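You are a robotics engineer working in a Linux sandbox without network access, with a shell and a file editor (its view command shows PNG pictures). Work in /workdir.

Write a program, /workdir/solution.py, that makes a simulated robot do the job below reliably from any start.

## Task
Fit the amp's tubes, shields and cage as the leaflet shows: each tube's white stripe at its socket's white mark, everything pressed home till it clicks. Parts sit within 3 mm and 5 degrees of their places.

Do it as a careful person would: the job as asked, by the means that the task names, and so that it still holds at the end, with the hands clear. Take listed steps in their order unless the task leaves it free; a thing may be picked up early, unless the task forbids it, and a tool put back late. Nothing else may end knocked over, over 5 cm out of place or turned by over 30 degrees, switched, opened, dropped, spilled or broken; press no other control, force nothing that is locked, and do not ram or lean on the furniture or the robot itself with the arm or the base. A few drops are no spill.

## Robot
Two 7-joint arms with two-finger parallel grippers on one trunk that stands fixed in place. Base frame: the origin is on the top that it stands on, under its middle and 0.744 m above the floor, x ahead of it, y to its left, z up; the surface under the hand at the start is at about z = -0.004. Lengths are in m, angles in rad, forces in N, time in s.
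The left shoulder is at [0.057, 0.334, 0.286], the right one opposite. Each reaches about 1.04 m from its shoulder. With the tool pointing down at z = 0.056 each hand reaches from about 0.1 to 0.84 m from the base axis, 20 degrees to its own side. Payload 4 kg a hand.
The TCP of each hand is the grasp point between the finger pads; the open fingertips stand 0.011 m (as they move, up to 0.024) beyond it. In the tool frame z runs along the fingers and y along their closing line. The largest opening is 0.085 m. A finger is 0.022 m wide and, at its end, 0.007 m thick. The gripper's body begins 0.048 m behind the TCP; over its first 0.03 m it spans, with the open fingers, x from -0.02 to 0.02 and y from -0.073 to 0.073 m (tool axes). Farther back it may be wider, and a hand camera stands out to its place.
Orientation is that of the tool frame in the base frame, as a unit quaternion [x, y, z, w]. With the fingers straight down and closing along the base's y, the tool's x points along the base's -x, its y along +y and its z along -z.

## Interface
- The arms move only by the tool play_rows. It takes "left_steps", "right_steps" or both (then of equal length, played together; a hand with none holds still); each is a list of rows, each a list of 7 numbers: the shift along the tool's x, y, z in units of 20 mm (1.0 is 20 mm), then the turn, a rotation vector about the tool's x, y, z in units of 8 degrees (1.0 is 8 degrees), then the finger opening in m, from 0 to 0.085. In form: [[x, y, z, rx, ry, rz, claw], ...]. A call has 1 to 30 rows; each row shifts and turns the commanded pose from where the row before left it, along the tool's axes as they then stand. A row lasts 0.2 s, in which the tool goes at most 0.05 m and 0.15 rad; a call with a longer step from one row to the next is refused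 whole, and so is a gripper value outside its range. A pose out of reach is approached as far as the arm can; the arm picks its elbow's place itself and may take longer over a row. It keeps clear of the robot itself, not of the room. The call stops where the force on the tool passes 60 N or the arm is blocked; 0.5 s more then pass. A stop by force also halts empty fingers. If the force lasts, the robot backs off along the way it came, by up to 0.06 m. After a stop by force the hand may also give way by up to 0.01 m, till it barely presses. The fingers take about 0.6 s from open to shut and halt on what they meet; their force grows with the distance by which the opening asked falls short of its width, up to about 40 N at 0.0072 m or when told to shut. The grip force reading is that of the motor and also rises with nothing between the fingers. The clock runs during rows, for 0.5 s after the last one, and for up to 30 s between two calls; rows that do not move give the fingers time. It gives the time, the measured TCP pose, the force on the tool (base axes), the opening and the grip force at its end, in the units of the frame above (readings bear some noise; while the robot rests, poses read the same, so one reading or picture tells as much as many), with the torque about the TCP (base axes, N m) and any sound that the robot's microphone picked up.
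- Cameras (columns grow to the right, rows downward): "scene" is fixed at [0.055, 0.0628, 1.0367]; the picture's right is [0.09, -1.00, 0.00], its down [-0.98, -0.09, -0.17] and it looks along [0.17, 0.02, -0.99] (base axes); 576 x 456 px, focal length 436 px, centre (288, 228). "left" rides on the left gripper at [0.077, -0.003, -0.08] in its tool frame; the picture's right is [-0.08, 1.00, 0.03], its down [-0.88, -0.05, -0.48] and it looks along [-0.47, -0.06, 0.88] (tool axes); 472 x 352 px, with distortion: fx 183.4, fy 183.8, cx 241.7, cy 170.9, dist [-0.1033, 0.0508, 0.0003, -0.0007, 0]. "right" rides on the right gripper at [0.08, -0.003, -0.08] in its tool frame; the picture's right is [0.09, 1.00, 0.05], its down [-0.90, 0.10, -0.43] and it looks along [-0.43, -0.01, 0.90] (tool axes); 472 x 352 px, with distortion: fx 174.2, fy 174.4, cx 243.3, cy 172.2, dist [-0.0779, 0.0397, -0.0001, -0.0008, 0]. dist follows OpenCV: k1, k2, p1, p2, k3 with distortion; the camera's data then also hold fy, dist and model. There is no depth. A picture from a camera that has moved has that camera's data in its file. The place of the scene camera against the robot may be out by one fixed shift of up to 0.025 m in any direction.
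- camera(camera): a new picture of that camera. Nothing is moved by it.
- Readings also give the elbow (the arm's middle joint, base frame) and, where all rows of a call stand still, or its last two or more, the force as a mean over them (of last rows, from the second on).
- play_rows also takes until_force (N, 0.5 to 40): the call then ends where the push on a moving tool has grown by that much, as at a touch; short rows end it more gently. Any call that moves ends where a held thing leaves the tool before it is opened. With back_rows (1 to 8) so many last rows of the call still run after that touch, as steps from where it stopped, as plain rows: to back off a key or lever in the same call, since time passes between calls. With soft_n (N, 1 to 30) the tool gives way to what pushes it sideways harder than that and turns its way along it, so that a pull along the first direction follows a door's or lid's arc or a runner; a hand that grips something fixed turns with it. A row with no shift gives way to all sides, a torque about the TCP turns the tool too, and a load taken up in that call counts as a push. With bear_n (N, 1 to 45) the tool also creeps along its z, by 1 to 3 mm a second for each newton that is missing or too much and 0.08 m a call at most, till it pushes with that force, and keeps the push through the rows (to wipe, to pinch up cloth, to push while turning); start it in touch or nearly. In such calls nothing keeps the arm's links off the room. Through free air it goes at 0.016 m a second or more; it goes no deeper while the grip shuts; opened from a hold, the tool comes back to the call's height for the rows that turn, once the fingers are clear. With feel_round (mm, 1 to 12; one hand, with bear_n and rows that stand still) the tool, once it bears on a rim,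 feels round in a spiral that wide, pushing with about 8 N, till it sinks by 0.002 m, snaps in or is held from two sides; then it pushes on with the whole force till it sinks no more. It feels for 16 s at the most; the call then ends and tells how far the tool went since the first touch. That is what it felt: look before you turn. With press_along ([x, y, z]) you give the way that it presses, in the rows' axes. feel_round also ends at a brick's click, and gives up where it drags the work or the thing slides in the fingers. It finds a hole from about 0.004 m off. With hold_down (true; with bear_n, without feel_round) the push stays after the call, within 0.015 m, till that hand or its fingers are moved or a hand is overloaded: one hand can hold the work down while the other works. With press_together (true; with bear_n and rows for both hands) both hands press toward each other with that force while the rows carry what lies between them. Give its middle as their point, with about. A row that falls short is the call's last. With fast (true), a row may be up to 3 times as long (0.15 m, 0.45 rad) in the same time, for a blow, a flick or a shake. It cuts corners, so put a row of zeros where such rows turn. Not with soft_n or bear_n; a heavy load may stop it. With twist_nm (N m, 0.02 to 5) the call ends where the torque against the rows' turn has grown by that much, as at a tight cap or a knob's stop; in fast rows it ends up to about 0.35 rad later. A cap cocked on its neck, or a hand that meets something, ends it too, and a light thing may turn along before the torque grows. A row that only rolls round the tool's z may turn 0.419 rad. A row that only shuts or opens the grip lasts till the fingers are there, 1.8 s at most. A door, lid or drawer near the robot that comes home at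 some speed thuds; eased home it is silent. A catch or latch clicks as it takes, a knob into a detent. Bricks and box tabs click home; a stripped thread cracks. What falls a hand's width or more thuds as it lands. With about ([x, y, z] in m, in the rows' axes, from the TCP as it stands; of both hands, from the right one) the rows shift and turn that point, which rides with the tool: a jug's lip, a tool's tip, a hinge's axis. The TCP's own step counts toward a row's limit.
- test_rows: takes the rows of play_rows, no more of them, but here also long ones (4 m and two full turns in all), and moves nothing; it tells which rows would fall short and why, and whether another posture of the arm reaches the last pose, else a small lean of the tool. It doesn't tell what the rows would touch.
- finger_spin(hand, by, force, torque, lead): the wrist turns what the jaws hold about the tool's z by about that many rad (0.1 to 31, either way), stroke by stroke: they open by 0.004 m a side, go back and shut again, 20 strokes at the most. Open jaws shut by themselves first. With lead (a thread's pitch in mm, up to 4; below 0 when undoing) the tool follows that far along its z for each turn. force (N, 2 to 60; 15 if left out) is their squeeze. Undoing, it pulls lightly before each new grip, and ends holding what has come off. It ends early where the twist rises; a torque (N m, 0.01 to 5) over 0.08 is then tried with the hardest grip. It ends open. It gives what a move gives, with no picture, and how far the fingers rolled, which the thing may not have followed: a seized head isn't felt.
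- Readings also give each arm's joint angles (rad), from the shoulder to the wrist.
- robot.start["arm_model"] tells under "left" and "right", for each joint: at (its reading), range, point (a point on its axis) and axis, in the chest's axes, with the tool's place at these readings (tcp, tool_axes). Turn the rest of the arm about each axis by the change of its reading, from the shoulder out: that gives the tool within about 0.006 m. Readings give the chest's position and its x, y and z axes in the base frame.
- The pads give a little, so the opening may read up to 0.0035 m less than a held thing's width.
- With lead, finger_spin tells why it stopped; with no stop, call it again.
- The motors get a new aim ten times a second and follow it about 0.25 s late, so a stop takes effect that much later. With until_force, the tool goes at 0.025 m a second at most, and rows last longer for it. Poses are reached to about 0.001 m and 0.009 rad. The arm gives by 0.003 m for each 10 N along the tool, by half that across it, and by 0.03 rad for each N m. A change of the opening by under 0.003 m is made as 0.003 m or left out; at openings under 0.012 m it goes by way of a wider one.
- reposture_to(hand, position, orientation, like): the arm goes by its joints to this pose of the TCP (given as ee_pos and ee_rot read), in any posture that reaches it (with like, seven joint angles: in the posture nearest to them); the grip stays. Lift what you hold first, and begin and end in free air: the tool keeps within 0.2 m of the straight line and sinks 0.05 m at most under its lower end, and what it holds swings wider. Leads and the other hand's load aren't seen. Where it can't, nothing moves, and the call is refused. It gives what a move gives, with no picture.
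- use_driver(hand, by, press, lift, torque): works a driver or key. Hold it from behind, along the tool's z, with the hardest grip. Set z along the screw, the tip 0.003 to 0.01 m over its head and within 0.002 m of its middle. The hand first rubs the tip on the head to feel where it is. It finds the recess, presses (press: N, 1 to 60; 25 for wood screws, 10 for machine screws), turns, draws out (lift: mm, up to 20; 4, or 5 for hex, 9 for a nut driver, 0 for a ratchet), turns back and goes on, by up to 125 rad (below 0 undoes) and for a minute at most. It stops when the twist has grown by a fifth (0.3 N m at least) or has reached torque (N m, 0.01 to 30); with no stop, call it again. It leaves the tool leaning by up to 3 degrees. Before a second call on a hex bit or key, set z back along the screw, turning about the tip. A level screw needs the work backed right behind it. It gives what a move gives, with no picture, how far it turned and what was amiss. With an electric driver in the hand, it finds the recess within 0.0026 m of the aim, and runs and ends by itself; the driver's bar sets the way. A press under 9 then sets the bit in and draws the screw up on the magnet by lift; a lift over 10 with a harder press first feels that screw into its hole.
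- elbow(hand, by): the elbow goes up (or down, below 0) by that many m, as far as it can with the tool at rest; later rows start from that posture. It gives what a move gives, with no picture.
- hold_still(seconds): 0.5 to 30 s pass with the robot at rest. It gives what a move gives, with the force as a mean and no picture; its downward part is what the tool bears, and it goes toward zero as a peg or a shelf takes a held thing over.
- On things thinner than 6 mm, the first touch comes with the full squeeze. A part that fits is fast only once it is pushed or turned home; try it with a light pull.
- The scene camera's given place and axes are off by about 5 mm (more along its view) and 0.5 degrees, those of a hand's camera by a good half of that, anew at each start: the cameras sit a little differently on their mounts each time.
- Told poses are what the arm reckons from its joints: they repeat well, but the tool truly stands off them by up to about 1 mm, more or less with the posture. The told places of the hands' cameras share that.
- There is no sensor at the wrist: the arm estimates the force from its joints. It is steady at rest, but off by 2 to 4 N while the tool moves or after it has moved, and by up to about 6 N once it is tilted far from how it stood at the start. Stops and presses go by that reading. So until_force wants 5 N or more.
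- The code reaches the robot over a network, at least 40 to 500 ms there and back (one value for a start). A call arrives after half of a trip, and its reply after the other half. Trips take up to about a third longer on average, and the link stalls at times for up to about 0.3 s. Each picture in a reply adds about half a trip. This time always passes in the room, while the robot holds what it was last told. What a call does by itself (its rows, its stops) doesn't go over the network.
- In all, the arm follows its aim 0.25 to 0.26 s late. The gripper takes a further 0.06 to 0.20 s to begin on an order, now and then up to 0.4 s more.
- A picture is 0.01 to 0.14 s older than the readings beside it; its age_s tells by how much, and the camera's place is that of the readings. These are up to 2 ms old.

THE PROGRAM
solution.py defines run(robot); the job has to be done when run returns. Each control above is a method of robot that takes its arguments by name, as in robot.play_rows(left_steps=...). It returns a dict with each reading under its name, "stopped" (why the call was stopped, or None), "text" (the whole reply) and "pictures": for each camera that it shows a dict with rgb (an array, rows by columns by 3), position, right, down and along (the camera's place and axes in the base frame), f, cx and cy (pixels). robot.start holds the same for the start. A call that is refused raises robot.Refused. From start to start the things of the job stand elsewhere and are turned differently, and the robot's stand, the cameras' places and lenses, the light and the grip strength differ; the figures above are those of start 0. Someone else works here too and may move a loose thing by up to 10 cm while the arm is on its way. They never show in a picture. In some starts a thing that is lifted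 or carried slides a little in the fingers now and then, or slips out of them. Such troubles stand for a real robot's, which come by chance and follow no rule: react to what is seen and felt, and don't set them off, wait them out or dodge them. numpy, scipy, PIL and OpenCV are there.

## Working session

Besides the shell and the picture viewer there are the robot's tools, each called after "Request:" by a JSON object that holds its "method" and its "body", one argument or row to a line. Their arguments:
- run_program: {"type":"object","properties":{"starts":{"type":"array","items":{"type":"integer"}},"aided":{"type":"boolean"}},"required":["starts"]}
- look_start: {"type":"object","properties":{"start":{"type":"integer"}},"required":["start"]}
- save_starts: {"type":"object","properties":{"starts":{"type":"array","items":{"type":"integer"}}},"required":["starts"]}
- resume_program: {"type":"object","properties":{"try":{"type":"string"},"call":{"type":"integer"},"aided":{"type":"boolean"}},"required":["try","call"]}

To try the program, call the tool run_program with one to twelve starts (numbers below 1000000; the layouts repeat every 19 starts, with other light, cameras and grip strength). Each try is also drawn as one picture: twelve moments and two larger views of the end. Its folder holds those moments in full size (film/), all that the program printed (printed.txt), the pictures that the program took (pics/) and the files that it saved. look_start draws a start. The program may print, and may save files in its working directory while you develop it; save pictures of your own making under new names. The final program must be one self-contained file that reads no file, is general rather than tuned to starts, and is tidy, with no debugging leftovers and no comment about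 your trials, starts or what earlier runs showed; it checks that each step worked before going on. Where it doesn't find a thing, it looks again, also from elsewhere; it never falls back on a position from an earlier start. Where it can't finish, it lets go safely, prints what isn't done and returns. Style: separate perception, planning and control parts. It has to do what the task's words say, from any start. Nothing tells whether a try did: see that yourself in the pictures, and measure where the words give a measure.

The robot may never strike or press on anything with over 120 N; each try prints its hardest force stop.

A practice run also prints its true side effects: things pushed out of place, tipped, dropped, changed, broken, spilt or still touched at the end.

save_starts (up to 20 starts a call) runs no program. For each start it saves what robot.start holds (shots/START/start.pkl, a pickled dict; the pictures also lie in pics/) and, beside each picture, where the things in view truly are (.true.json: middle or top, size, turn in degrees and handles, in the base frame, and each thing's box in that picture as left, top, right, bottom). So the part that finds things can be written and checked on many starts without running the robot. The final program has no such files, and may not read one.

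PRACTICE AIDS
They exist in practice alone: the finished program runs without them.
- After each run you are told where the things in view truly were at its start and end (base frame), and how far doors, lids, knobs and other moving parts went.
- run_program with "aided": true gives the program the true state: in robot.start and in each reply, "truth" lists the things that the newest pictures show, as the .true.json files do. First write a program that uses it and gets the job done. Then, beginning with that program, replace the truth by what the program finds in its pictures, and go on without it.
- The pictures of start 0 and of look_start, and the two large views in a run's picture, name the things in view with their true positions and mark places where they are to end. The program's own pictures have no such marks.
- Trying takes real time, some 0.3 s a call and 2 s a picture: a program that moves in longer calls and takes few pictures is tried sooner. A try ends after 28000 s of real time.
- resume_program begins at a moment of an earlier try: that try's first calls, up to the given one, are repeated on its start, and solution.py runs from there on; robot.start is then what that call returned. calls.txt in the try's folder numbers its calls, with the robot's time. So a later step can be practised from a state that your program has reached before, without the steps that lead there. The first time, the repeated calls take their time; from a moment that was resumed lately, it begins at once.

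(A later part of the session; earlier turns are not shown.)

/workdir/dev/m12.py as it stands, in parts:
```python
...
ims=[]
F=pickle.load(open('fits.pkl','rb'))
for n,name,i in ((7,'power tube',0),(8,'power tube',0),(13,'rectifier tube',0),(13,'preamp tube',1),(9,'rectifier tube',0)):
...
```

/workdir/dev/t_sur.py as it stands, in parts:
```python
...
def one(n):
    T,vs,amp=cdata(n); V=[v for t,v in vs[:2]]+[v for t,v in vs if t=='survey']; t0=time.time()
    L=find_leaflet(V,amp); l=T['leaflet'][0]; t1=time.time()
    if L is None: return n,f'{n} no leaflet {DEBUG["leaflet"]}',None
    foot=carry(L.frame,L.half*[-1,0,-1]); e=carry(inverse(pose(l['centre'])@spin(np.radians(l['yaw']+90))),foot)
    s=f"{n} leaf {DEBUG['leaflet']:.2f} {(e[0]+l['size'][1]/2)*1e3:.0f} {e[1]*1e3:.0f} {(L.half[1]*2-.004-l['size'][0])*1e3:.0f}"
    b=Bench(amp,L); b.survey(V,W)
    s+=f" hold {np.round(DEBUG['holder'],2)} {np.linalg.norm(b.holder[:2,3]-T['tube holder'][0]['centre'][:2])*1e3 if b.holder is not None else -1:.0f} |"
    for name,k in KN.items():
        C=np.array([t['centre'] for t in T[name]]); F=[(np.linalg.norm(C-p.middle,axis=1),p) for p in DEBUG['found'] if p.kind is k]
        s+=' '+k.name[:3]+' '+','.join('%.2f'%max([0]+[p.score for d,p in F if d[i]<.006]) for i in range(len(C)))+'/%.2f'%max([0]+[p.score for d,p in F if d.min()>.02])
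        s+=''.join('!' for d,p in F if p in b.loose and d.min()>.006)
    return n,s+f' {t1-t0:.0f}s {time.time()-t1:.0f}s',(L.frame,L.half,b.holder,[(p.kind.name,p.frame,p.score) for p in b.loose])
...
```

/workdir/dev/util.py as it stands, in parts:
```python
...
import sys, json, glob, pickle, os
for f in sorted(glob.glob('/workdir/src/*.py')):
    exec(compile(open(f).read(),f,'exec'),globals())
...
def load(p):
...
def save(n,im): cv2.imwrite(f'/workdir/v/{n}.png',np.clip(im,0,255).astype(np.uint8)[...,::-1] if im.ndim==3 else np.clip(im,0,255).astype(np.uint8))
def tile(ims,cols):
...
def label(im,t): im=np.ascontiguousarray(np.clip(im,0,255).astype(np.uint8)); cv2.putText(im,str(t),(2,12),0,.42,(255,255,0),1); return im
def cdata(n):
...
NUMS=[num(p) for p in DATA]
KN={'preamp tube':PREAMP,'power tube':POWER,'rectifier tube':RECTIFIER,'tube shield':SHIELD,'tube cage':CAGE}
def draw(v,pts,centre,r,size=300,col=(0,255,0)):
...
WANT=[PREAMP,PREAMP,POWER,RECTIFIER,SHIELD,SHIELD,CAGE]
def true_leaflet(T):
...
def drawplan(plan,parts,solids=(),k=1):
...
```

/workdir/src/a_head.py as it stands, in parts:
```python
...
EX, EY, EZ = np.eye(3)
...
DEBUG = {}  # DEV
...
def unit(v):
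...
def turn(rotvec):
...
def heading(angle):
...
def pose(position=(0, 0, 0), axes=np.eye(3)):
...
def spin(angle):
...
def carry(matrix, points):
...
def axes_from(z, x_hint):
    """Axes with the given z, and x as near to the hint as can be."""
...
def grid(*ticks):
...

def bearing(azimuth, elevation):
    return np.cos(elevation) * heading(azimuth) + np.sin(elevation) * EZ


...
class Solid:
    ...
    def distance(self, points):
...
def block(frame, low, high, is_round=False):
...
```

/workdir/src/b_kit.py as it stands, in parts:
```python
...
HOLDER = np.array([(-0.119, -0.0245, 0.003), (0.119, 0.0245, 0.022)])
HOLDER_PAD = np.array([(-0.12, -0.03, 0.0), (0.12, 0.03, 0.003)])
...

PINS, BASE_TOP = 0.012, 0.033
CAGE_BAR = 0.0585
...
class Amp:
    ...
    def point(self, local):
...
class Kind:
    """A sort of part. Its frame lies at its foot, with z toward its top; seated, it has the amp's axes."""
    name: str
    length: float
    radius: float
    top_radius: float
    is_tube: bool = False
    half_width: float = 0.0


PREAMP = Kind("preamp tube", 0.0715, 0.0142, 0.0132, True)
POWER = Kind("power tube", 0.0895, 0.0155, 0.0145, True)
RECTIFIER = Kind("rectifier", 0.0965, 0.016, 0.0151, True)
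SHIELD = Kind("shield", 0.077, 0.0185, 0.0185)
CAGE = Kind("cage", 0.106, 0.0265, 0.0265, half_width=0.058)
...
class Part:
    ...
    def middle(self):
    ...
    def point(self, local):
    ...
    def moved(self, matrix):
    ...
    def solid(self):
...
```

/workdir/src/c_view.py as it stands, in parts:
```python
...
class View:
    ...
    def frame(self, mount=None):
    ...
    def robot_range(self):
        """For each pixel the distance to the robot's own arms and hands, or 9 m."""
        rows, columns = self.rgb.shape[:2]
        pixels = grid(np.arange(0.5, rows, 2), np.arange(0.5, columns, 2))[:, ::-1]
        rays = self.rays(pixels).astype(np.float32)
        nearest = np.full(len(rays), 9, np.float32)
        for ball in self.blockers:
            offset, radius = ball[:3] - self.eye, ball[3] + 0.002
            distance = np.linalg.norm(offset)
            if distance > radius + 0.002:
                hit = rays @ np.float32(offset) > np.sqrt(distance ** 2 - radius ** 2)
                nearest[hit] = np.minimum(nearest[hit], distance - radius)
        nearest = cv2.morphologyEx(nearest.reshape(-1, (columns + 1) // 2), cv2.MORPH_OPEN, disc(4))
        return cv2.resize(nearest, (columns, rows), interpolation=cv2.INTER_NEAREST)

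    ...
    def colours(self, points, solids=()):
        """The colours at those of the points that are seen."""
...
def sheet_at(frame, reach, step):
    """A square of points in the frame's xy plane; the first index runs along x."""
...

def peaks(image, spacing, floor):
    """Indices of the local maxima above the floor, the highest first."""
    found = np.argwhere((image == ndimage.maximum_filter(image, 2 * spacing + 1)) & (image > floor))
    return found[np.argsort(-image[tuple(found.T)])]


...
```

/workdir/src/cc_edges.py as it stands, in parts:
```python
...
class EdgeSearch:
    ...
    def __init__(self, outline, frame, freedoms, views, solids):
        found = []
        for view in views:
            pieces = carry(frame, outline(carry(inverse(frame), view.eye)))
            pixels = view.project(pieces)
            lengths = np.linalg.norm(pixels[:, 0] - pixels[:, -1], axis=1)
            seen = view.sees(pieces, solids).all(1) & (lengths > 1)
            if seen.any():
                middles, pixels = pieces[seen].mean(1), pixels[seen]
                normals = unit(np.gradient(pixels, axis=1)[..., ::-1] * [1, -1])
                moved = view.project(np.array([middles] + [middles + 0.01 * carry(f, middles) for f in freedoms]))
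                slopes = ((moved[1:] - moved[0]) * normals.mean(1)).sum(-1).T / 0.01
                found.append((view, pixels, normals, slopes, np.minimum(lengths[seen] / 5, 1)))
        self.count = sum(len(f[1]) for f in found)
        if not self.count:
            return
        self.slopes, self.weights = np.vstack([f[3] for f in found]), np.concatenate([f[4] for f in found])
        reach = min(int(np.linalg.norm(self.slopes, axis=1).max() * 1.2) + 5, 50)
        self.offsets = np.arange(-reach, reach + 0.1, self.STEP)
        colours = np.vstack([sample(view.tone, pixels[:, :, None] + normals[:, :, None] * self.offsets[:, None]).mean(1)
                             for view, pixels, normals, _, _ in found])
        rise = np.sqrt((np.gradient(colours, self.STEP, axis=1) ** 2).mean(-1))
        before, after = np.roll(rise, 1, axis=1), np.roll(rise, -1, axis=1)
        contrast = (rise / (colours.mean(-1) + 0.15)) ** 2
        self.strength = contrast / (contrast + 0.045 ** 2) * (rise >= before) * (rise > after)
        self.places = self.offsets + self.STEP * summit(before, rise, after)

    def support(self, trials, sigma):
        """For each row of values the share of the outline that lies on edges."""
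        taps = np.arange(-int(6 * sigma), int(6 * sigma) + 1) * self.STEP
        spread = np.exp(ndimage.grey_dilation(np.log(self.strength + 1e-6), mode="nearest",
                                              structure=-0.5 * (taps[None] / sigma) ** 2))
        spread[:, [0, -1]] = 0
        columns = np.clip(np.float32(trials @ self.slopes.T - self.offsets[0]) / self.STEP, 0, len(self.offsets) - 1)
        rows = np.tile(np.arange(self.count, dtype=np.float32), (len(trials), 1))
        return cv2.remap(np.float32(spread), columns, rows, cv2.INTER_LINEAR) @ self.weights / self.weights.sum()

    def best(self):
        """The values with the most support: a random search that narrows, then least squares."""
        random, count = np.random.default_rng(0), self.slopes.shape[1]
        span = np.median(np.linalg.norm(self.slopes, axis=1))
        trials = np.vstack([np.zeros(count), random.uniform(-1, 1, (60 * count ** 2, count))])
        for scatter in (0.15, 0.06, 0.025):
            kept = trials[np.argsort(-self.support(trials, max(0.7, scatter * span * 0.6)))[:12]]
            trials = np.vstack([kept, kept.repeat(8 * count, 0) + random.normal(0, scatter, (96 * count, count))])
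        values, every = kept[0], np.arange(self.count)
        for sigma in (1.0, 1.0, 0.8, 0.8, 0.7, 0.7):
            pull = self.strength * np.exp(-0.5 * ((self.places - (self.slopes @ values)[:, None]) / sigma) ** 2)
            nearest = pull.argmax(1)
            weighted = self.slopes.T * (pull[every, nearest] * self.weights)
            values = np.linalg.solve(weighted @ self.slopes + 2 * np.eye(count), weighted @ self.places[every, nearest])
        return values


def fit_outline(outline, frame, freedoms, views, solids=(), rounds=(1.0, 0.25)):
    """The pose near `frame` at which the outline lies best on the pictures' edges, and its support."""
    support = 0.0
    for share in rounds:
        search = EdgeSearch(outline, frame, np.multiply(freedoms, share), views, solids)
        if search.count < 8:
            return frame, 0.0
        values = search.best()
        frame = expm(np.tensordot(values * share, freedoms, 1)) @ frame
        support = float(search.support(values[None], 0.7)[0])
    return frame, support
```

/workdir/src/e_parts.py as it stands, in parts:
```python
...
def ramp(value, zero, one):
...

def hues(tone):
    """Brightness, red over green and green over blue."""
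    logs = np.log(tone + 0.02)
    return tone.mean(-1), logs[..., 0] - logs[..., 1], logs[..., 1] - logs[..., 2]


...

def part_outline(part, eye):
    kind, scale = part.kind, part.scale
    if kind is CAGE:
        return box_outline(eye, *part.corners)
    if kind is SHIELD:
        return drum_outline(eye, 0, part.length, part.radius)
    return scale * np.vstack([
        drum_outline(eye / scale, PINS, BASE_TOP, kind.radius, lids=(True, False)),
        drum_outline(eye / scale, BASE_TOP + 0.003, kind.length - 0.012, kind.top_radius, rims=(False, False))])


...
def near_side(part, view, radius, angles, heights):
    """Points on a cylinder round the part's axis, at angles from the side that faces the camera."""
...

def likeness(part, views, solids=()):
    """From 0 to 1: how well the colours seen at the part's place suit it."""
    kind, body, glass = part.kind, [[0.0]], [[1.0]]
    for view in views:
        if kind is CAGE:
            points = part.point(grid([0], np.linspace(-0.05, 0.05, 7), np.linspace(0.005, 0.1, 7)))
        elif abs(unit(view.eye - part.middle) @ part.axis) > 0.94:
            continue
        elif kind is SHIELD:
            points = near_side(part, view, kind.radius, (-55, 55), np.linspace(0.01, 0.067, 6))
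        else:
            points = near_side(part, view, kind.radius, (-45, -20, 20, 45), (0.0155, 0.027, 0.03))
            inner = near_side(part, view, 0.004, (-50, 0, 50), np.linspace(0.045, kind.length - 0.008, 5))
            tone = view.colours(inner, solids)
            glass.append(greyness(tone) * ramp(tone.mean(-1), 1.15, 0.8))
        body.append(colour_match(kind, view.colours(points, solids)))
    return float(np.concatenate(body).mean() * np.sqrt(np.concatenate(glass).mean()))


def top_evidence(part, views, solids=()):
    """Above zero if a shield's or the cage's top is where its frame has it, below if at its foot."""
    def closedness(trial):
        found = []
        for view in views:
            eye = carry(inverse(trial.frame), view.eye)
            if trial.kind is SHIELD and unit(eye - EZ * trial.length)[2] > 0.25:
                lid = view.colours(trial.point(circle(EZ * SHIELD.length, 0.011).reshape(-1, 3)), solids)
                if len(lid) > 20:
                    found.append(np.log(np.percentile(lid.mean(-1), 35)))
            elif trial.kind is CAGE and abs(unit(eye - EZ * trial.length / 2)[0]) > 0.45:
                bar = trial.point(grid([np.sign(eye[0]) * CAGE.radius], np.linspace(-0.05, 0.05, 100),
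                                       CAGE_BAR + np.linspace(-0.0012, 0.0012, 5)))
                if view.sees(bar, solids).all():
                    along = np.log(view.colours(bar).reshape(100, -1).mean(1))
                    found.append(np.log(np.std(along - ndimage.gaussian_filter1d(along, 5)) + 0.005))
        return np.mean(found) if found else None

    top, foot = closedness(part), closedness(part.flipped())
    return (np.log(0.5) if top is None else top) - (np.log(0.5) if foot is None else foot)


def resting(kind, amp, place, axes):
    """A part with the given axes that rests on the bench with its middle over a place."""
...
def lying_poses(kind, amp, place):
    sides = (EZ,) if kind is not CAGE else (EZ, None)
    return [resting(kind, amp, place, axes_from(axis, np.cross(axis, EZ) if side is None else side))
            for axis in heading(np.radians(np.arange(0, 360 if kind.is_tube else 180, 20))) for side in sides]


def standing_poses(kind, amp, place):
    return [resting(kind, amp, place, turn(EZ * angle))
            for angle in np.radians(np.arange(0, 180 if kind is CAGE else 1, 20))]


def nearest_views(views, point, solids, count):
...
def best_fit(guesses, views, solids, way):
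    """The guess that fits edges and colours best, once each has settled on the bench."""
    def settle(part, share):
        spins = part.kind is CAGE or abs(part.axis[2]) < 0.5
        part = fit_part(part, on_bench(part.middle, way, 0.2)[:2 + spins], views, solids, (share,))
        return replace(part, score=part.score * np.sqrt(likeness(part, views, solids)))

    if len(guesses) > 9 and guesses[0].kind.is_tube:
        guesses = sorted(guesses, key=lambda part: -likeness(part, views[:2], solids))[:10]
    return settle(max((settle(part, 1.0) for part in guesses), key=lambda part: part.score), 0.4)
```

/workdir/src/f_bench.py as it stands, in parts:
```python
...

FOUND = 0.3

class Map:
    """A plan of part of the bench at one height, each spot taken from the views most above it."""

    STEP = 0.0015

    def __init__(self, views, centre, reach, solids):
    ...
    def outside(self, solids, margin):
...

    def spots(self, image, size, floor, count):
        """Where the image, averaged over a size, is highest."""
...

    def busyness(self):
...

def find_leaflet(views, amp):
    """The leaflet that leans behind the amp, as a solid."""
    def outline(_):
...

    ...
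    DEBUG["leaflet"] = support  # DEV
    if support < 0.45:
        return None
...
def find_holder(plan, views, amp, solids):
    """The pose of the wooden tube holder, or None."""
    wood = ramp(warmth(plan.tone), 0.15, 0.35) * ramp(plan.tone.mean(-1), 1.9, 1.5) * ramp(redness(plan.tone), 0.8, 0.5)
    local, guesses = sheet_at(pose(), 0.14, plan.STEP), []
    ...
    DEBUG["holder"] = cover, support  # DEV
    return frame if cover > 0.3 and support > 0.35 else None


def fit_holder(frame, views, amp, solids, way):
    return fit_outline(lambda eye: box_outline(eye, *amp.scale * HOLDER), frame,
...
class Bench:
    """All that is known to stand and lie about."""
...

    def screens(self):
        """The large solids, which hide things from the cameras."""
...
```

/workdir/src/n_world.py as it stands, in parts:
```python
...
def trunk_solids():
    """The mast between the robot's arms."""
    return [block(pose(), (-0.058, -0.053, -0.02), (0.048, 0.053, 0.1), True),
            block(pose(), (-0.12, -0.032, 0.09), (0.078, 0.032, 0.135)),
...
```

View /workdir/v/a.png

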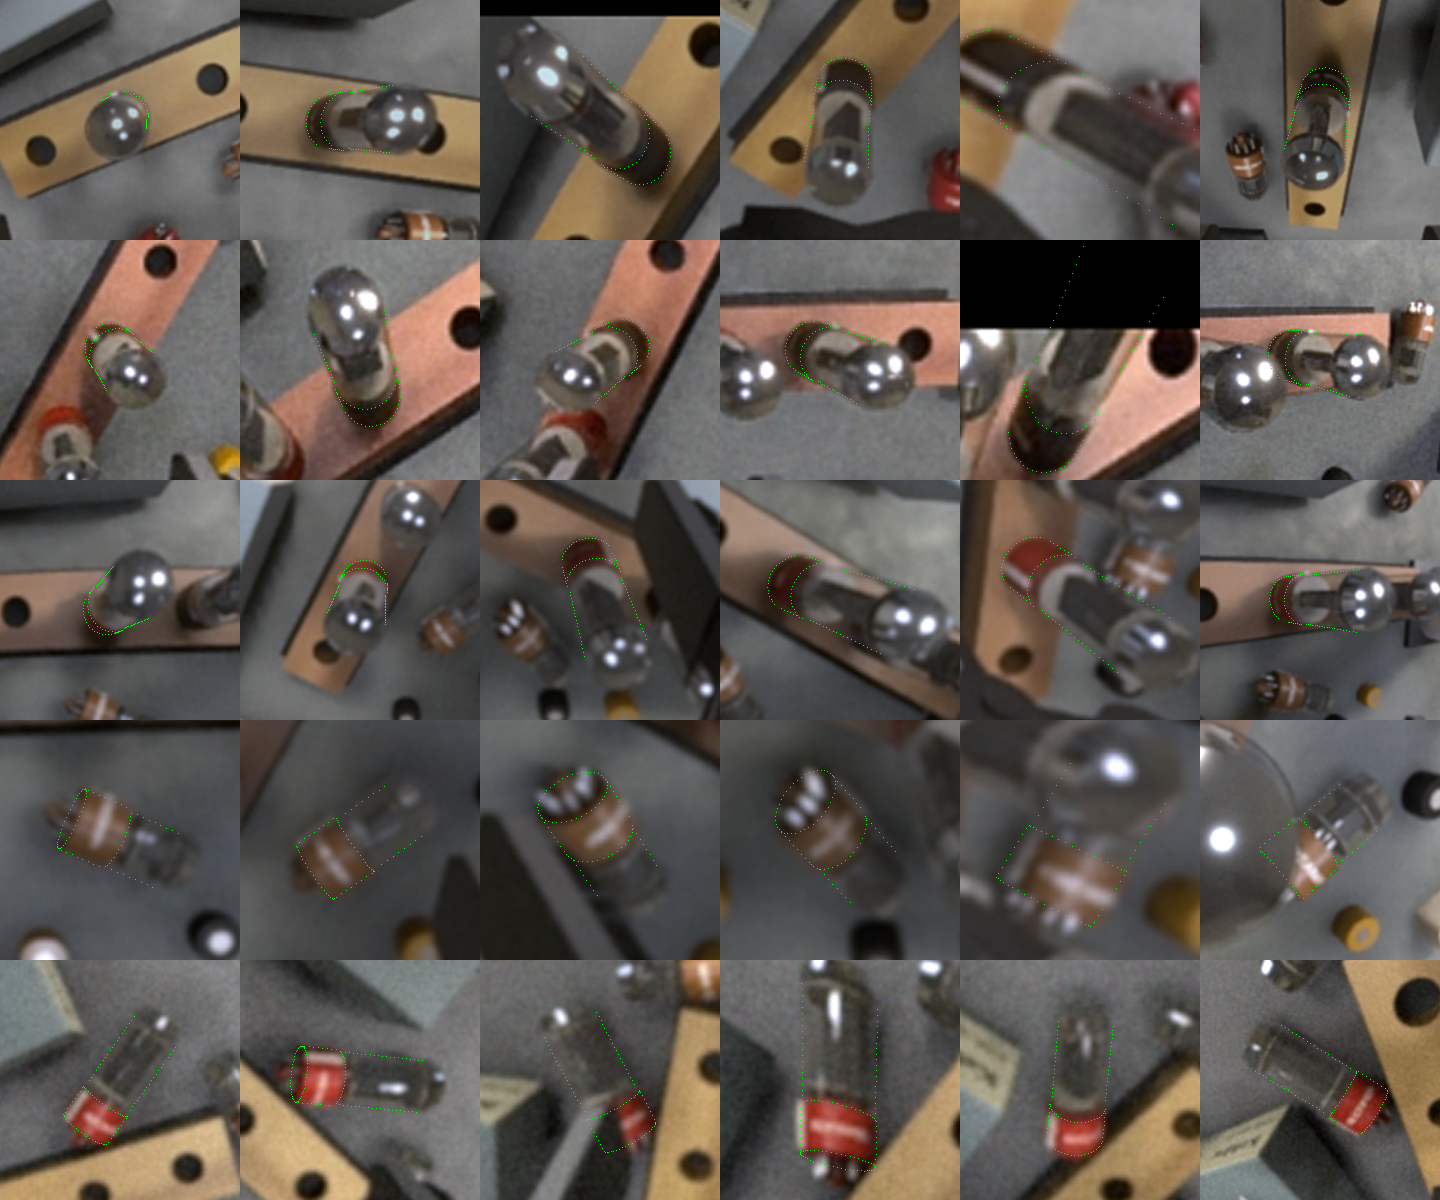

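```bash
cd /workdir && cat > dev/rep.py <<'E'
def rep(f,*pairs):
    p='/workdir/src/'+f+'.py'; s=open(p).read()
    for a,b in zip(pairs[::2],pairs[1::2]):
        assert s.count(a)==1,(f,s.count(a),a); s=s.replace(a,b)
    open(p,'w').write(s)
def between(f,a,b,new):
    p='/workdir/src/'+f+'.py'; s=open(p).read(); i=s.index(a); j=s.index(b,i+1) if b else len(s)
    open(p,'w').write(s[:i]+new+s[j:])
E
cd dev && python3 - <<'E'
from rep import *
rep('cc_edges','''        support = float(search.support(values[None], 0.7)[0])
''','''        support = search.merit(values)
''','''    def best(self):''','''    def merit(self, values):
        """The support beyond what the pictures' edges give by chance."""
        chance = self.spread(0.7).mean(1) @ self.weights / self.weights.sum()
        return float((self.support(values[None], 0.7)[0] - chance) / (1 - chance))

    def best(self):''')
between('cc_edges','    def support(','        columns =','''    def spread(self, sigma):
        taps = np.arange(-int(6 * sigma), int(6 * sigma) + 1) * self.STEP
        spread = np.exp(ndimage.grey_dilation(np.log(self.strength + 1e-6), mode="nearest",
                                              structure=-0.5 * (taps[None] / sigma) ** 2))
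        spread[:, [0, -1]] = 0
        return np.float32(spread)

    def support(self, trials, sigma):
        """For each row of values the share of the outline that lies on edges."""
''')
rep('cc_edges','np.float32(spread), columns','self.spread(sigma), columns')
between('e_parts','def hues','def part_outline','''def hues(tone, floor=0.02):
    """Red over green and green over blue, as logarithms."""
    logs = np.log(tone + floor)
    return logs[..., 0] - logs[..., 1], logs[..., 1] - logs[..., 2]


def greyness(tone):
    return ramp(np.hypot(*hues(tone, 0.4)), 0.28, 0.14)


def colour_match(kind, tone):
    """From 0 to 1: how well colours suit a tube's base, a shield or the cage."""
    level, (red, yellow) = tone.mean(-1), hues(tone)
    if kind is PREAMP:
        return (ramp(red, 0.15, 0.32) * ramp(red, 0.95, 0.7) * ramp(yellow, 0, 0.15)
                * ramp(level, 2.0, 1.5) * ramp(level, 0.25, 0.45))
    if kind is RECTIFIER:
        return ramp(red, 0.55, 0.8) * ramp(tone[..., 0], 0.3, 0.5)
    if kind is SHIELD:
        return greyness(tone) * ramp(level, 0.25, 0.45)
    return greyness(tone) * ramp(level, 0.65, 0.35)


''')
rep('e_parts','''    return scale * np.vstack([
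''','''    from_above = unit(eye)[2] > 0.5
    return scale * np.vstack([
''','kind.top_radius, rims=(False, False))])','''kind.top_radius,
                     rims=(False, from_above), lids=(False, False))])''')
between('e_parts','def likeness','def top_evidence','''def likeness(part, views, solids=()):
    """From 0 to 1: how well the colours seen at the part's place suit it."""
    kind, body, dimness = part.kind, [[0.0]], [[1.0]]
    for view in views:
        if kind is CAGE:
            points = part.point(grid([0], np.linspace(-0.05, 0.05, 7), np.linspace(0.005, 0.1, 7)))
        elif abs(unit(view.eye - part.middle) @ part.axis) > 0.94:
            continue
        elif kind is SHIELD:
            points = near_side(part, view, kind.radius, (-62, 62), np.linspace(0.01, 0.067, 6))
            around = view.colours(near_side(part, view, 0.034, (-90, 90), np.linspace(-0.02, 0.1, 8)), solids)
            if len(around):
                dimness.append(ramp(view.colours(points, solids).mean(-1) / np.median(around), 1.6, 1.15) ** 2)
        else:
            points = near_side(part, view, kind.radius, (-45, -20, 20, 45), (0.0155, 0.027, 0.03))
            inner = near_side(part, view, 0.004, (-50, 0, 50), np.linspace(0.045, kind.length - 0.008, 5))
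            tone = view.colours(inner, solids)
            dimness.append(greyness(tone) * ramp(tone.mean(-1), 1.15, 0.8) ** (abs(part.axis[2]) < 0.5))
        body.append(colour_match(kind, view.colours(points, solids)))
    return float(np.concatenate(body).mean() * np.concatenate(dimness).mean())


''')
rep('e_parts','''    if len(guesses) > 9 and guesses[0].kind.is_tube:
        guesses = sorted(guesses, key=lambda part: -likeness(part, views[:2], solids))[:10]
''','')
between('f_bench','    def screens',None,'''    def screens(self, without=None):
        """The solids that hide things from the cameras."""
        parts = [part.solid() for part in self.loose + self.seated if part is not without]
        return self.amp.solids()[:2] + [self.leaflet] + trunk_solids() + self.holder_solids()[:1] + parts

    def holder_solids(self):
        return [] if self.holder is None else [block(self.holder, *self.amp.scale * box) for box in (HOLDER, HOLDER_PAD)]

    def solids(self, without=None):
        parts = [part.solid() for part in self.loose + self.seated if part is not without]
        return self.amp.solids() + [self.leaflet] + trunk_solids() + self.holder_solids() + parts + self.clutter

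    def has_room(self, part, slack):
        """Whether the part's axis keeps off the known solids."""
        axis = carry(part.frame, np.outer(np.linspace(0.25, 0.75, 4), EZ * part.length))
        return min(solid.distance(axis).min() for solid in self.screens()) > part.radius - slack

    def guesses(self, kind, plan, high_plan):
        """Groups of poses worth trying wherever the plans hint at a part, and how far off they may be."""
        amp, free = self.amp, plan.outside(self.screens() + self.holder_solids(), 0.003)
        if kind.is_tube:
            for spot in plan.spots(colour_match(kind, plan.tone) * free, 0.006, 0.2, 12):
                poses = lying_poses(kind, amp, spot)
                yield [part.moved(pose(part.middle - part.point(EZ * (PINS + BASE_TOP) / 2))) for part in poses], 0.007
        elif kind is SHIELD:
            for spot in plan.spots(plan.busyness() * greyness(plan.tone) * free, 0.016, 0.006, 14):
                yield lying_poses(kind, amp, spot), 0.018
            for spot in high_plan.spots(high_plan.busyness() * greyness(high_plan.tone) * free, 0.01, 0.015, 24):
                yield standing_poses(kind, amp, spot), 0.015
        else:
            for spot in plan.spots(colour_match(kind, plan.tone) * free, 0.028, 0.3, 3):
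                yield lying_poses(kind, amp, spot) + standing_poses(kind, amp, spot), 0.022

    def fits(self, groups, views):
        screens = self.screens()
        for poses, way in groups:
            poses = [part for part in poses if part.frame[2, 2] > 0.9 and part.kind.is_tube or self.has_room(part, way + 0.008)]
            seeing = poses and nearest_views(views, np.mean([part.middle for part in poses], axis=0), screens, 5)
            if len(seeing) > 1:
                yield best_fit(poses, seeing, screens, way)

    def admit(self, fits, wanted):
        for part in sorted(fits, key=lambda part: -part.score):
            DEBUG["found"].append(part)  # DEV
            if part.score > FOUND and part.kind in wanted and (part.kind.is_tube and part.axis[2] > 0.9 or self.has_room(part, 0.008)) \\
                    and all(known.solid().distance(part.middle) > 0.005 for known in self.loose):
                wanted.remove(part.kind)
                self.loose.append(part)

    def survey(self, views, wanted, centre=(0.36, 0), reach=(0.34, 0.54)):
        """Finds the holder, the wanted parts and whatever else lies about."""
        wanted, self.loose, self.holder = list(wanted), [], None
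        plan, high_plan = (Map(views, (*centre, self.amp.bench + height * self.amp.scale), reach, self.screens())
                           for height in (0.016, SHIELD.length))
        DEBUG["found"], DEBUG["plan"] = [], plan  # DEV
        self.holder = find_holder(plan, views, self.amp, self.screens())
        if self.holder is not None:
            self.admit(self.fits([([Part(kind, self.amp.scale, self.holder @ pose(self.amp.scale * np.array(hole)))], 0.004)
                                  for hole in HOLDER_HOLES for kind in set(wanted) if kind.is_tube], views), wanted)
        for kind in (CAGE, RECTIFIER, PREAMP, POWER, SHIELD):
            if kind in wanted:
                self.admit(self.fits(self.guesses(kind, plan, high_plan), views), wanted)
''')
rep('f_bench','FOUND = 0.3','FOUND = 0.2','support > 0.35','support > 0.2','support < 0.45','support < 0.3')
rep('n_world','''    """The mast between the robot's arms."""
    return [block(pose(), (-0.058, -0.053, -0.02), (0.048, 0.053, 0.1), True),''','''    """The mast between the robot's arms, and the plates that they stand on."""
    return [block(pose(), (-0.06, -0.056, -0.02), (0.052, 0.056, 0.1), True),
            *(block(pose((0.057, y, 0)), (-0.05, -0.05, -0.02), (0.05, 0.05, 0.017)) for y in (-0.334, 0.334)),''')
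s=open('t_sur.py').read()
s=s.replace("L=find_leaflet(V,amp);","L=true_leaflet(T);DEBUG['leaflet']=0;").replace("""s=f"{n} leaf""","""s=f'{n}';_=f"{n} leaf""")
open('t_sur.py','w').write(s)
E
python3 t_sur.py
```

```text
0 hold [0.96 0.52] 1 | pre 0.46,0.31/0.13 pow 0.19/0.20 rec 0.43/0.00 shi 0.55,0.44/0.21 cag 0.47/0.17 0s 10s
1 hold [0.95 0.57] 0 | pre 0.48,0.51/0.12 pow 0.46/0.20 rec 0.00/0.09 shi 0.49,0.38/0.22 cag 0.53/0.08 0s 12s
2 hold [0.91 0.58] 2 | pre 0.39,0.23/0.16 pow 0.34/0.10 rec 0.26/0.00 shi 0.43,0.38/0.21 cag 0.46/0.13 0s 8s
3 hold [0.88 0.61] 0 | pre 0.55,0.47/0.13 pow 0.00/0.19! rec 0.41/0.00 shi 0.50,0.44/0.22 cag 0.53/0.15 0s 10s
4 hold [0.93 0.64] 1 | pre 0.47,0.55/0.17 pow 0.00/0.24! rec 0.37/0.03 shi 0.33,0.36/0.26 cag 0.45/0.21 0s 9s
5 hold [0.97 0.64] 1 | pre 0.50,0.52/0.17 pow 0.19/0.30 rec 0.47/0.00 shi 0.43,0.47/0.18 cag 0.00/0.00! 0s 10s
6 hold [0.95 0.72] 1 | pre 0.44,0.50/0.08 pow 0.00/0.20 rec 0.49/0.16 shi 0.35,0.00/0.23! cag 0.44/0.15 0s 12s
7 hold [0.88 0.6 ] 1 | pre 0.41,0.35/0.12 pow 0.33/0.03 rec 0.42/0.00 shi 0.51,0.41/0.25 cag 0.00/0.16 0s 8s
8 hold [0.94 0.55] 1 | pre 0.45,0.45/0.21 pow 0.23/0.04 rec 0.43/0.01 shi 0.42,0.43/0.29 cag 0.00/0.31! 0s 8s
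9 hold [0.97 0.61] 0 | pre 0.29,0.23/0.15 pow 0.00/0.22! rec 0.00/0.15 shi 0.42,0.44/0.28 cag 0.00/0.32! 0s 9s
10 hold [0.95 0.55] 2 | pre 0.42,0.52/0.06 pow 0.00/0.29! rec 0.00/0.00 shi 0.63,0.37/0.26 cag 0.00/0.52! 0s 10s
11 hold [0.96 0.49] 2 | pre 0.43,0.24/0.10 pow 0.39/0.19 rec 0.00/0.00 shi 0.42,0.35/0.23 cag 0.45/0.00 0s 9s
12 hold [0.93 0.62] 1 | pre 0.36,0.38/0.16 pow 0.35/0.02 rec 0.45/0.00 shi 0.31,0.38/0.15 cag 0.00/0.04 0s 8s
13 hold [1.   0.19] -1 | pre 0.37,0.27/0.15 pow 0.00/0.28! rec 0.00/0.00 shi 0.30,0.23/0.24! cag 0.00/0.00! 0s 8s
14 hold [0.91 0.52] 1 | pre 0.24,0.42/0.09 pow 0.30/0.02 rec 0.38/0.12 shi 0.47,0.39/0.14 cag 0.46/0.16 0s 9s
15 hold [0.94 0.69] 1 | pre 0.54,0.51/0.22 pow 0.00/0.43 rec 0.52/0.00 shi 0.50,0.52/0.28 cag 0.48/0.00 0s 9s
16 hold [0.96 0.59] 2 | pre 0.47,0.50/0.16 pow 0.00/0.27! rec 0.49/0.00 shi 0.56,0.65/0.19 cag 0.54/0.15 0s 10s
17 hold [0.97 0.62] 1 | pre 0.54,0.48/0.04 pow 0.42/0.32 rec 0.47/0.01 shi 0.49,0.00/0.36! cag 0.47/0.13 0s 9s
18 hold [0.94 0.62] 1 | pre 0.44,0.32/0.12 pow 0.25/0.02 rec 0.38/0.00 shi 0.43,0.44/0.27 cag 0.00/0.20! 0s 8s
20 hold [0.95 0.58] 1 | pre 0.37,0.27/0.07 pow 0.00/0.28! rec 0.39/0.12 shi 0.48/0.47! cag 0.00/0.16! 0s 11s
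22 hold [0.95 0.68] 0 | pre 0.41,0.43/0.23 pow 0.00/0.46! rec 0.37/0.00 shi 0.36,0.40/0.23 cag 0.00/0.24! 0s 9s
28 hold [0.98 0.61] 0 | pre 0.33,0.37/0.06 pow 0.00/0.23! rec 0.23/0.00 shi 0.43,0.44/0.27 cag 0.00/0.20! 0s 9s
```

```bash
cd /workdir/dev && cat > m11.py <<'E'
from util import *
ims=[]
for n in map(int,sys.argv[1:]):
    T,vs,amp=cdata(n); V=[v for t,v in vs[:2]]+[v for t,v in vs if t=='survey']
    b=Bench(amp,true_leaflet(T)); b.survey(V,WANT); P=DEBUG['plan']
    ims.append(label(drawplan(P,[p for p in DEBUG['found'] if p.score>.18],b.clutter),n))
    ims.append(np.dstack([colour_match(k,P.tone) for k in (RECTIFIER,PREAMP,POWER)])[::-1,::-1]*255)
save('a',tile(ims,2))
E
python3 m11.py 3 10 15
```

```text
(no output)
```

View /workdir/v/a.png

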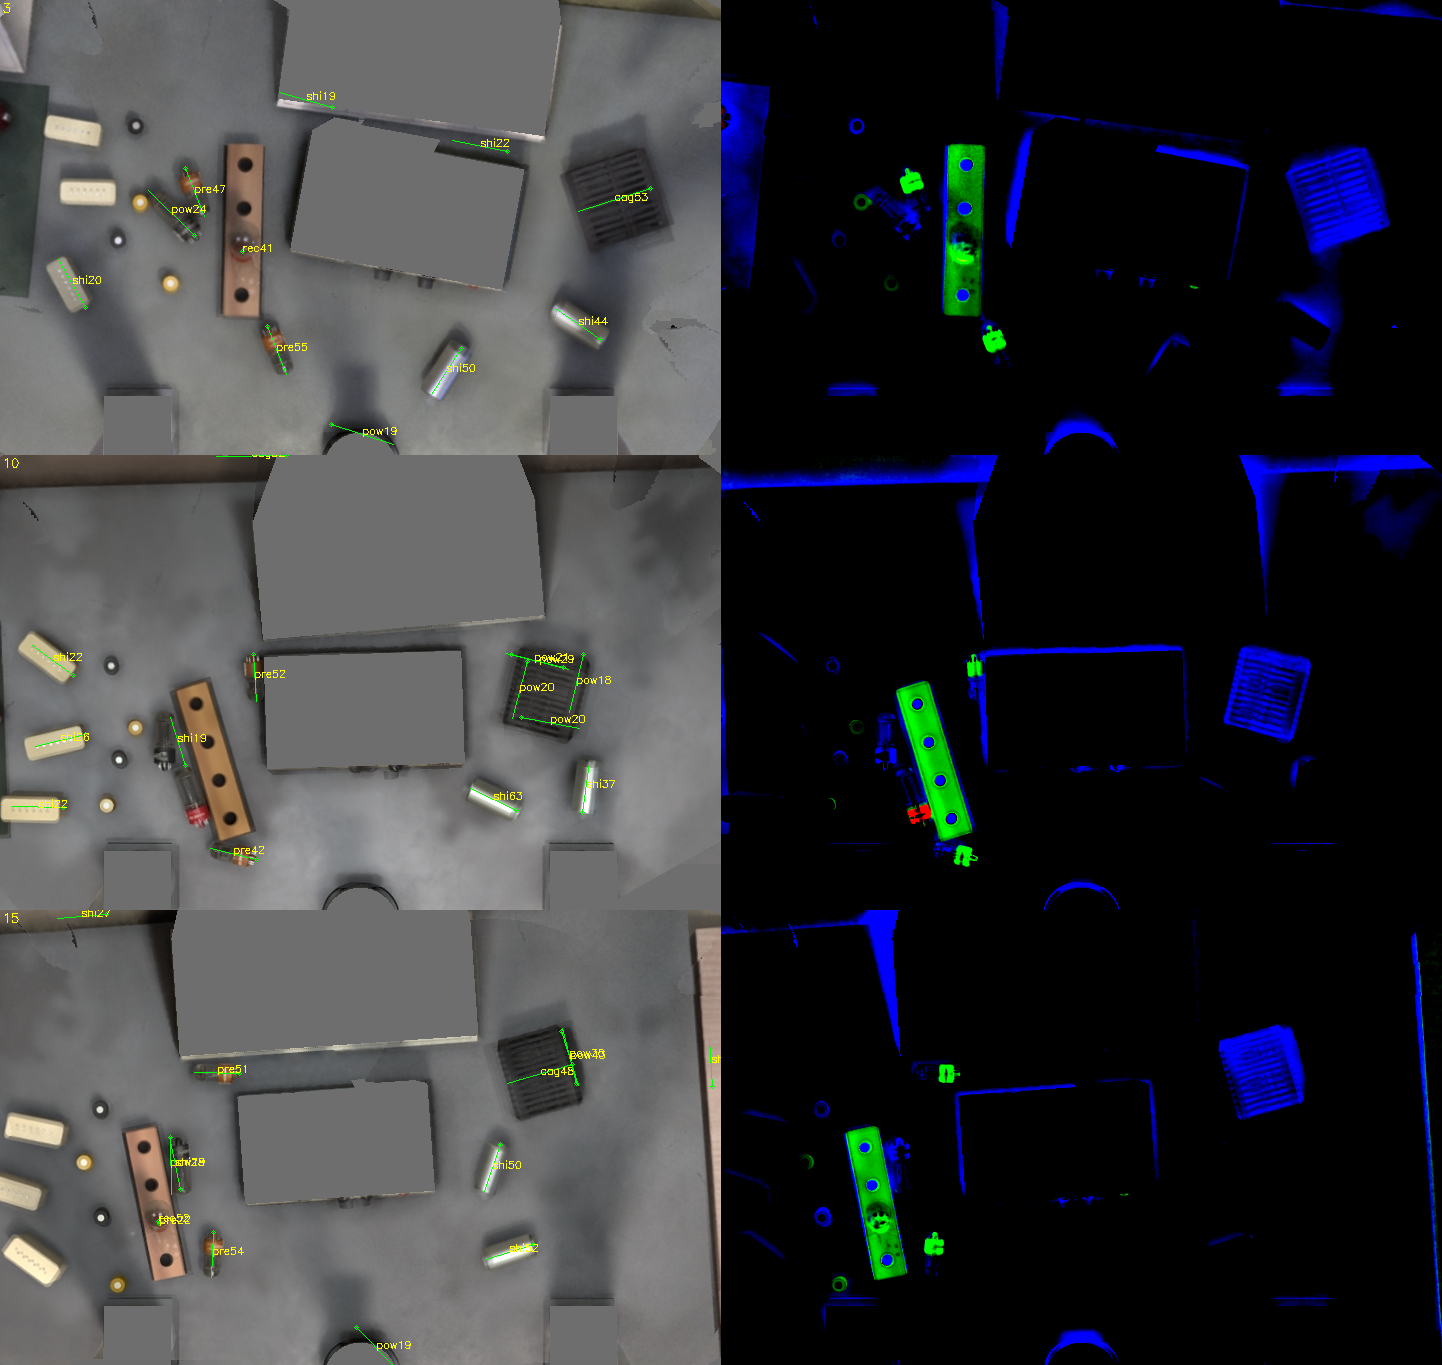

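```bash
cd /workdir/dev && python3 - <<'E'
from rep import *
rep('b_kit','    is_tube: bool = False\n    half_width: float = 0.0\n','''    base_tone: tuple = ()
    half_width: float = 0.0

    @property
    def is_tube(self):
        return bool(self.base_tone)
''','0.0132, True','0.0132, (1.15, 0.72, 0.42)','0.0145, True','0.0145, (0.3, 0.3, 0.3)','0.0151, True','0.0151, (1.4, 0.43, 0.38)')
rep('f_bench','STEP = 0.0015','STEP = 0.002')
between('f_bench','    def spots(','def find_leaflet','''    def matches(self, patches, scale, angles, free, count):
        """The places and headings at which the plan correlates best with a sketch made of patches."""
        logs = np.log(self.tone + 0.15) * free[..., None]
        powers = np.dstack([free, logs.mean(-1), (logs ** 2).mean(-1)]).astype(np.float32)
        local = sheet_at(pose(), scale * np.hypot(max(np.abs(patches[0][:2])), patches[0][2]) + 0.002, self.STEP)
        scores = []
        for angle in angles:
            along, across, _ = np.moveaxis(local @ turn(EZ * angle) / scale, -1, 0)
            sketch, window = np.full(local.shape, patches[0][3]), None
            for start, end, half, tone in patches:
                inside = np.minimum(np.minimum(along - start, end - along), half - np.abs(across))
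                cover = ramp(inside, -self.STEP, self.STEP)
                window = np.float32(cover / cover.sum()) if window is None else window
                sketch += cover[..., None] * (tone - sketch)
            sketch = np.log(sketch + 0.15)
            sketch -= (sketch.mean(-1) * window).sum()
            share, mean, square = np.moveaxis(correlate(powers, window), -1, 0)
            mean /= np.maximum(share, 0.1)
            product = sum(correlate(logs[..., i], sketch[..., i] * window) for i in range(3)) / 3
            product -= mean * correlate(powers[..., 0], sketch.mean(-1) * window)
            variance = np.maximum(square - share * mean ** 2, 0) + 0.01
            scores.append(product / np.sqrt(variance * ((sketch ** 2).mean(-1) * window).sum()) * (share > 0.55))
        turned = np.argmax(scores, axis=0)
        cells = peaks(np.max(scores, axis=0), 4, 0.25)[:count]
        DEBUG["ncc"] = np.max(scores, axis=0)[tuple(cells.T)]  # DEV
        return [(self.sheet[tuple(cell)], angles[turned[tuple(cell)]]) for cell in cells]


def sketch_of(kind):
    """How a lying part looks from above: patches (from, to, half width, tone) about its middle."""
    top, side = kind.length, max(kind.radius, kind.half_width)
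    if kind.is_tube:
        patches = [(-0.002, top + 0.005, side + 0.004, 0.85), (0, PINS, 0.004, kind.base_tone),
                   (PINS, BASE_TOP, side, kind.base_tone), (*LABEL, side - 0.003, np.add(kind.base_tone, 1.8) / 2),
                   (BASE_TOP, top, kind.top_radius, 0.68), (0.041, top, 0.006, 0.58),
                   (BASE_TOP, 0.041, 0.005, 0.95), (top - 0.012, top, kind.top_radius, 0.55)]
    elif kind is SHIELD:
        patches = [(-0.012, top + 0.012, side + 0.008, 0.85), (0, top, side, 1.0), (0, top, 0.009, 2.0)]
    else:
        patches = [(-0.03, top + 0.03, side + 0.03, 0.85), (-0.005, top + 0.005, side + 0.005, 0.4)]
    return [(start - top / 2, end - top / 2, half, tone) for start, end, half, tone in patches]


SHIELD_TOP_SKETCH = [(-0.026, 0.026, 0.026, 0.9), (-0.015, 0.015, 0.015, 1.6), (-0.006, 0.006, 0.006, 0.4)]
HOLDER_SKETCH = [(-0.135, 0.135, 0.045, 0.85), (-0.12, 0.12, 0.03, 0.4), (-0.119, 0.119, 0.0245, (1.35, 1.0, 0.7))]
HOLDER_SKETCH += [(x - 0.009, x + 0.009, 0.009, 0.4) for x, _, _ in HOLDER_HOLES]


''')
between('f_bench','    wood = ramp','def fit_holder','''    fits = [fit_holder(pose((*place[:2], amp.bench)) @ spin(angle), nearest_views(views, place, solids, 6), amp, solids, 0.012)
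            for place, angle in plan.matches(HOLDER_SKETCH, amp.scale, angles_to(180, 6), plan.seen, 3)]
    frame, support = max(fits, key=lambda fit: fit[1], default=(None, 0))
    DEBUG["holder"] = DEBUG["ncc"][0], support  # DEV
    return frame if support > 0.3 else None


''')
between('f_bench','    def guesses(','    def admit','''    def guesses(self, kind, plan, high_plan):
        """Groups of poses worth trying wherever the plans hint at a part, and how far off they may be."""
        amp, free = self.amp, plan.outside(self.screens() + self.holder_solids(), 0.002)
        angles = angles_to(360 if kind.is_tube else 180, 12)
        for place, angle in plan.matches(sketch_of(kind), amp.scale, angles, free, 3 if kind is CAGE else 12):
            if kind is CAGE:
                yield lying_poses(kind, amp, place) + standing_poses(kind, amp, place), 0.022
            else:
                yield [resting(kind, amp, place, axes_from(heading(angle), EZ))], 0.004 if kind.is_tube else 0.009
        if kind is SHIELD:
            for place, _ in high_plan.matches(SHIELD_TOP_SKETCH, amp.scale, [0.0], high_plan.seen, 10):
                yield standing_poses(kind, amp, place), 0.006

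    def fits(self, groups, views):
        screens = self.screens()
        for poses, way in groups:
            seeing = nearest_views(views, poses[0].middle, screens, 5)
            if len(seeing) > 1:
                yield best_fit(poses, seeing, screens, way)

''')
rep('f_bench','centre=(0.36, 0), reach=(0.34, 0.54)','centre=(0.33, 0), reach=(0.39, 0.54)')
rep('b_kit','PINS, BASE_TOP = 0.012, 0.033','PINS, LABEL, BASE_TOP = 0.012, (0.0185, 0.0235), 0.033')
rep('c_view','def peaks(','''def correlate(image, kernel):
    return cv2.filter2D(np.float32(image), -1, np.float32(kernel), borderType=cv2.BORDER_CONSTANT)


def peaks(''')
rep('a_head','def bearing(','''def angles_to(degrees, step):
    return np.radians(np.arange(0, degrees, step))


def bearing(''')
rep('e_parts','np.radians(np.arange(0, 360 if kind.is_tube else 180, 20))','angles_to(360 if kind.is_tube else 180, 20)','np.radians(np.arange(0, 180 if kind is CAGE else 1, 20))','angles_to(180 if kind is CAGE else 1, 20)',
'''    kind, body, dimness = part.kind, [[0.0]], [[1.0]]
''','''    kind, body, dimness, lettering = part.kind, [[0.0]], [[1.0]], []
    is_lying = abs(part.axis[2]) < 0.5
''','''** (abs(part.axis[2]) < 0.5))
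''','''** is_lying)
            label = view.colours(near_side(part, view, kind.radius, range(-50, 51, 10), (0.02, 0.022)), solids)
            plain = view.colours(points, solids)
            if is_lying and len(label) > 8 and len(plain) > 4:
                lettering.append(np.percentile(label[:, 2], 70) / np.median(plain[:, 2]))
''','''    return float(np.concatenate(body).mean() * np.concatenate(dimness).mean())''','''    labelled = ramp(np.median(lettering), 0.9, 1.5) if lettering else 1.0
    return float(np.concatenate(body).mean() * np.concatenate(dimness).mean() * labelled)''')
rep('cc_edges','''        found = []
        for view in views:''','''        found, whole = [], 1e-9
        for view in views:''','''            if seen.any():
''','''            whole += np.minimum(lengths / 5, 1).sum()
            if seen.any():
''','''        reach = min(''','''        self.in_sight = self.weights.sum() / whole
        reach = min(''','''/ (1 - chance))''','''/ (1 - chance)) * min(1, self.in_sight / 0.5)''')
E
python3 t_sur.py
```

```text
0 hold [0.74 0.5 ] 1 | pre 0.47,0.43/0.12 pow 0.00/0.02 rec 0.42/0.00 shi 0.56,0.43/0.12 cag 0.48/0.01 0s 13s
1 hold [0.62 0.56] 0 | pre 0.48,0.53/0.06 pow 0.31/0.13 rec 0.40/0.10 shi 0.51,0.40/0.20 cag 0.54/0.09 0s 15s
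2 hold [0.46 0.57] 2 | pre 0.38,0.23/0.15 pow 0.35/0.09 rec 0.27/0.00 shi 0.40,0.38/0.18 cag 0.47/0.03 0s 10s
3 hold [0.61 0.6 ] 0 | pre 0.00,0.44/0.42! pow 0.00/0.05 rec 0.41/0.00 shi 0.49,0.44/0.21 cag 0.53/0.04 0s 13s
4 hold [0.7  0.62] 1 | pre 0.00,0.55/0.25! pow 0.42/0.28 rec 0.34/0.01 shi 0.33,0.34/0.25 cag 0.46/0.19 0s 13s
5 hold [0.64 0.58] 1 | pre 0.51,0.50/0.17 pow 0.19/0.07 rec 0.47/0.14 shi 0.46,0.46/0.15 cag 0.37/0.06 0s 15s
6 hold [0.8  0.71] 1 | pre 0.00,0.51/0.15 pow 0.00/0.06 rec 0.47/0.32 shi 0.33,0.47/0.23 cag 0.43/0.05 0s 15s
7 hold [0.71 0.59] 1 | pre 0.41,0.34/0.13 pow 0.32/0.03 rec 0.42/0.05 shi 0.48,0.41/0.26 cag 0.39/0.01 0s 12s
8 hold [0.6  0.49] 1 | pre 0.00,0.17/0.20 pow 0.22/0.02 rec 0.44/0.01 shi 0.41,0.41/0.20 cag 0.49/0.03 0s 10s
9 hold [0.7  0.59] 0 | pre 0.00,0.00/0.18 pow 0.00/0.02 rec 0.23/0.19 shi 0.42,0.43/0.19 cag 0.55/0.01 0s 15s
10 hold [0.76 0.52] 2 | pre 0.43,0.00/0.06 pow 0.39/0.04 rec 0.47/0.20 shi 0.65,0.37/0.24 cag 0.55/0.05 0s 14s
11 hold [0.69 0.49] 2 | pre 0.43,0.25/0.06 pow 0.38/0.06 rec 0.28/0.11 shi 0.41,0.35/0.22 cag 0.45/0.02 0s 15s
12 hold [0.67 0.61] 1 | pre 0.00,0.00/0.16 pow 0.35/0.02 rec 0.44/0.12 shi 0.30,0.36/0.17 cag 0.37/0.01 0s 13s
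13 hold [0.47 0.64] 0 | pre 0.00,0.29/0.15 pow 0.26/0.02 rec 0.18/0.00 shi 0.30,0.24/0.18 cag 0.37/0.01 0s 12s
14 hold [0.66 0.49] 1 | pre 0.00,0.44/0.07 pow 0.30/0.02 rec 0.37/0.05 shi 0.49,0.36/0.18 cag 0.47/0.03 0s 13s
15 hold [0.69 0.68] 1 | pre 0.53,0.52/0.22 pow 0.00/0.08 rec 0.52/0.00 shi 0.49,0.50/0.19 cag 0.50/0.07 0s 13s
16 hold [0.65 0.58] 2 | pre 0.46,0.51/0.17 pow 0.48/0.10 rec 0.47/0.00 shi 0.55,0.69/0.23 cag 0.56/0.02 0s 13s
17 hold [0.71 0.6 ] 1 | pre 0.52,0.47/0.05 pow 0.42/0.06 rec 0.46/0.22 shi 0.48,0.57/0.18 cag 0.49/0.01 0s 15s
18 hold [0.67 0.61] 1 | pre 0.46,0.00/0.09 pow 0.23/0.03 rec 0.39/0.00 shi 0.42,0.45/0.18 cag 0.42/0.20 0s 12s
20 hold [0.57 0.56] 1 | pre 0.33,0.43/0.07 pow 0.37/0.12 rec 0.38/0.14 shi 0.46/0.47! cag 0.00/0.12! 0s 15s
22 hold [0.68 0.67] 0 | pre 0.00,0.30/0.34! pow 0.00/0.06 rec 0.37/0.00 shi 0.42,0.38/0.21 cag 0.47/0.18 0s 12s
28 hold [0.76 0.59] 0 | pre 0.00,0.00/0.05 pow 0.00/0.08 rec 0.24/0.14 shi 0.44,0.43/0.32 cag 0.44/0.02 0s 14s
```

```bash
cd /workdir/dev && cat > m13.py <<'E'
from util import *
F=pickle.load(open('fits.pkl','rb')); ims=[]
for n,name in ((0,'power tube'),(3,'power tube'),(3,'preamp tube'),(9,'preamp tube'),(9,'power tube'),(12,'preamp tube')):
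    T,vs,amp=cdata(n); V=[v for t,v in vs[:2]]+[v for t,v in vs if t=='survey']; k=KN[name]
    b=Bench(amp,true_leaflet(T)); b.survey(V,[]);P=DEBUG['plan']; free=P.outside(b.screens()+b.holder_solids(),.002)
    M=P.matches(sketch_of(k),amp.scale,angles_to(360,12),free,12)
    ps=[replace(resting(k,amp,p,axes_from(heading(a),EZ)),score=s) for (p,a),s in zip(M,DEBUG['ncc'])]
    ims.append(drawplan(P,ps,k=2)[100:650,:520])
save('a',tile(ims,3))
E
python3 m13.py
```

```text
(no output)
```

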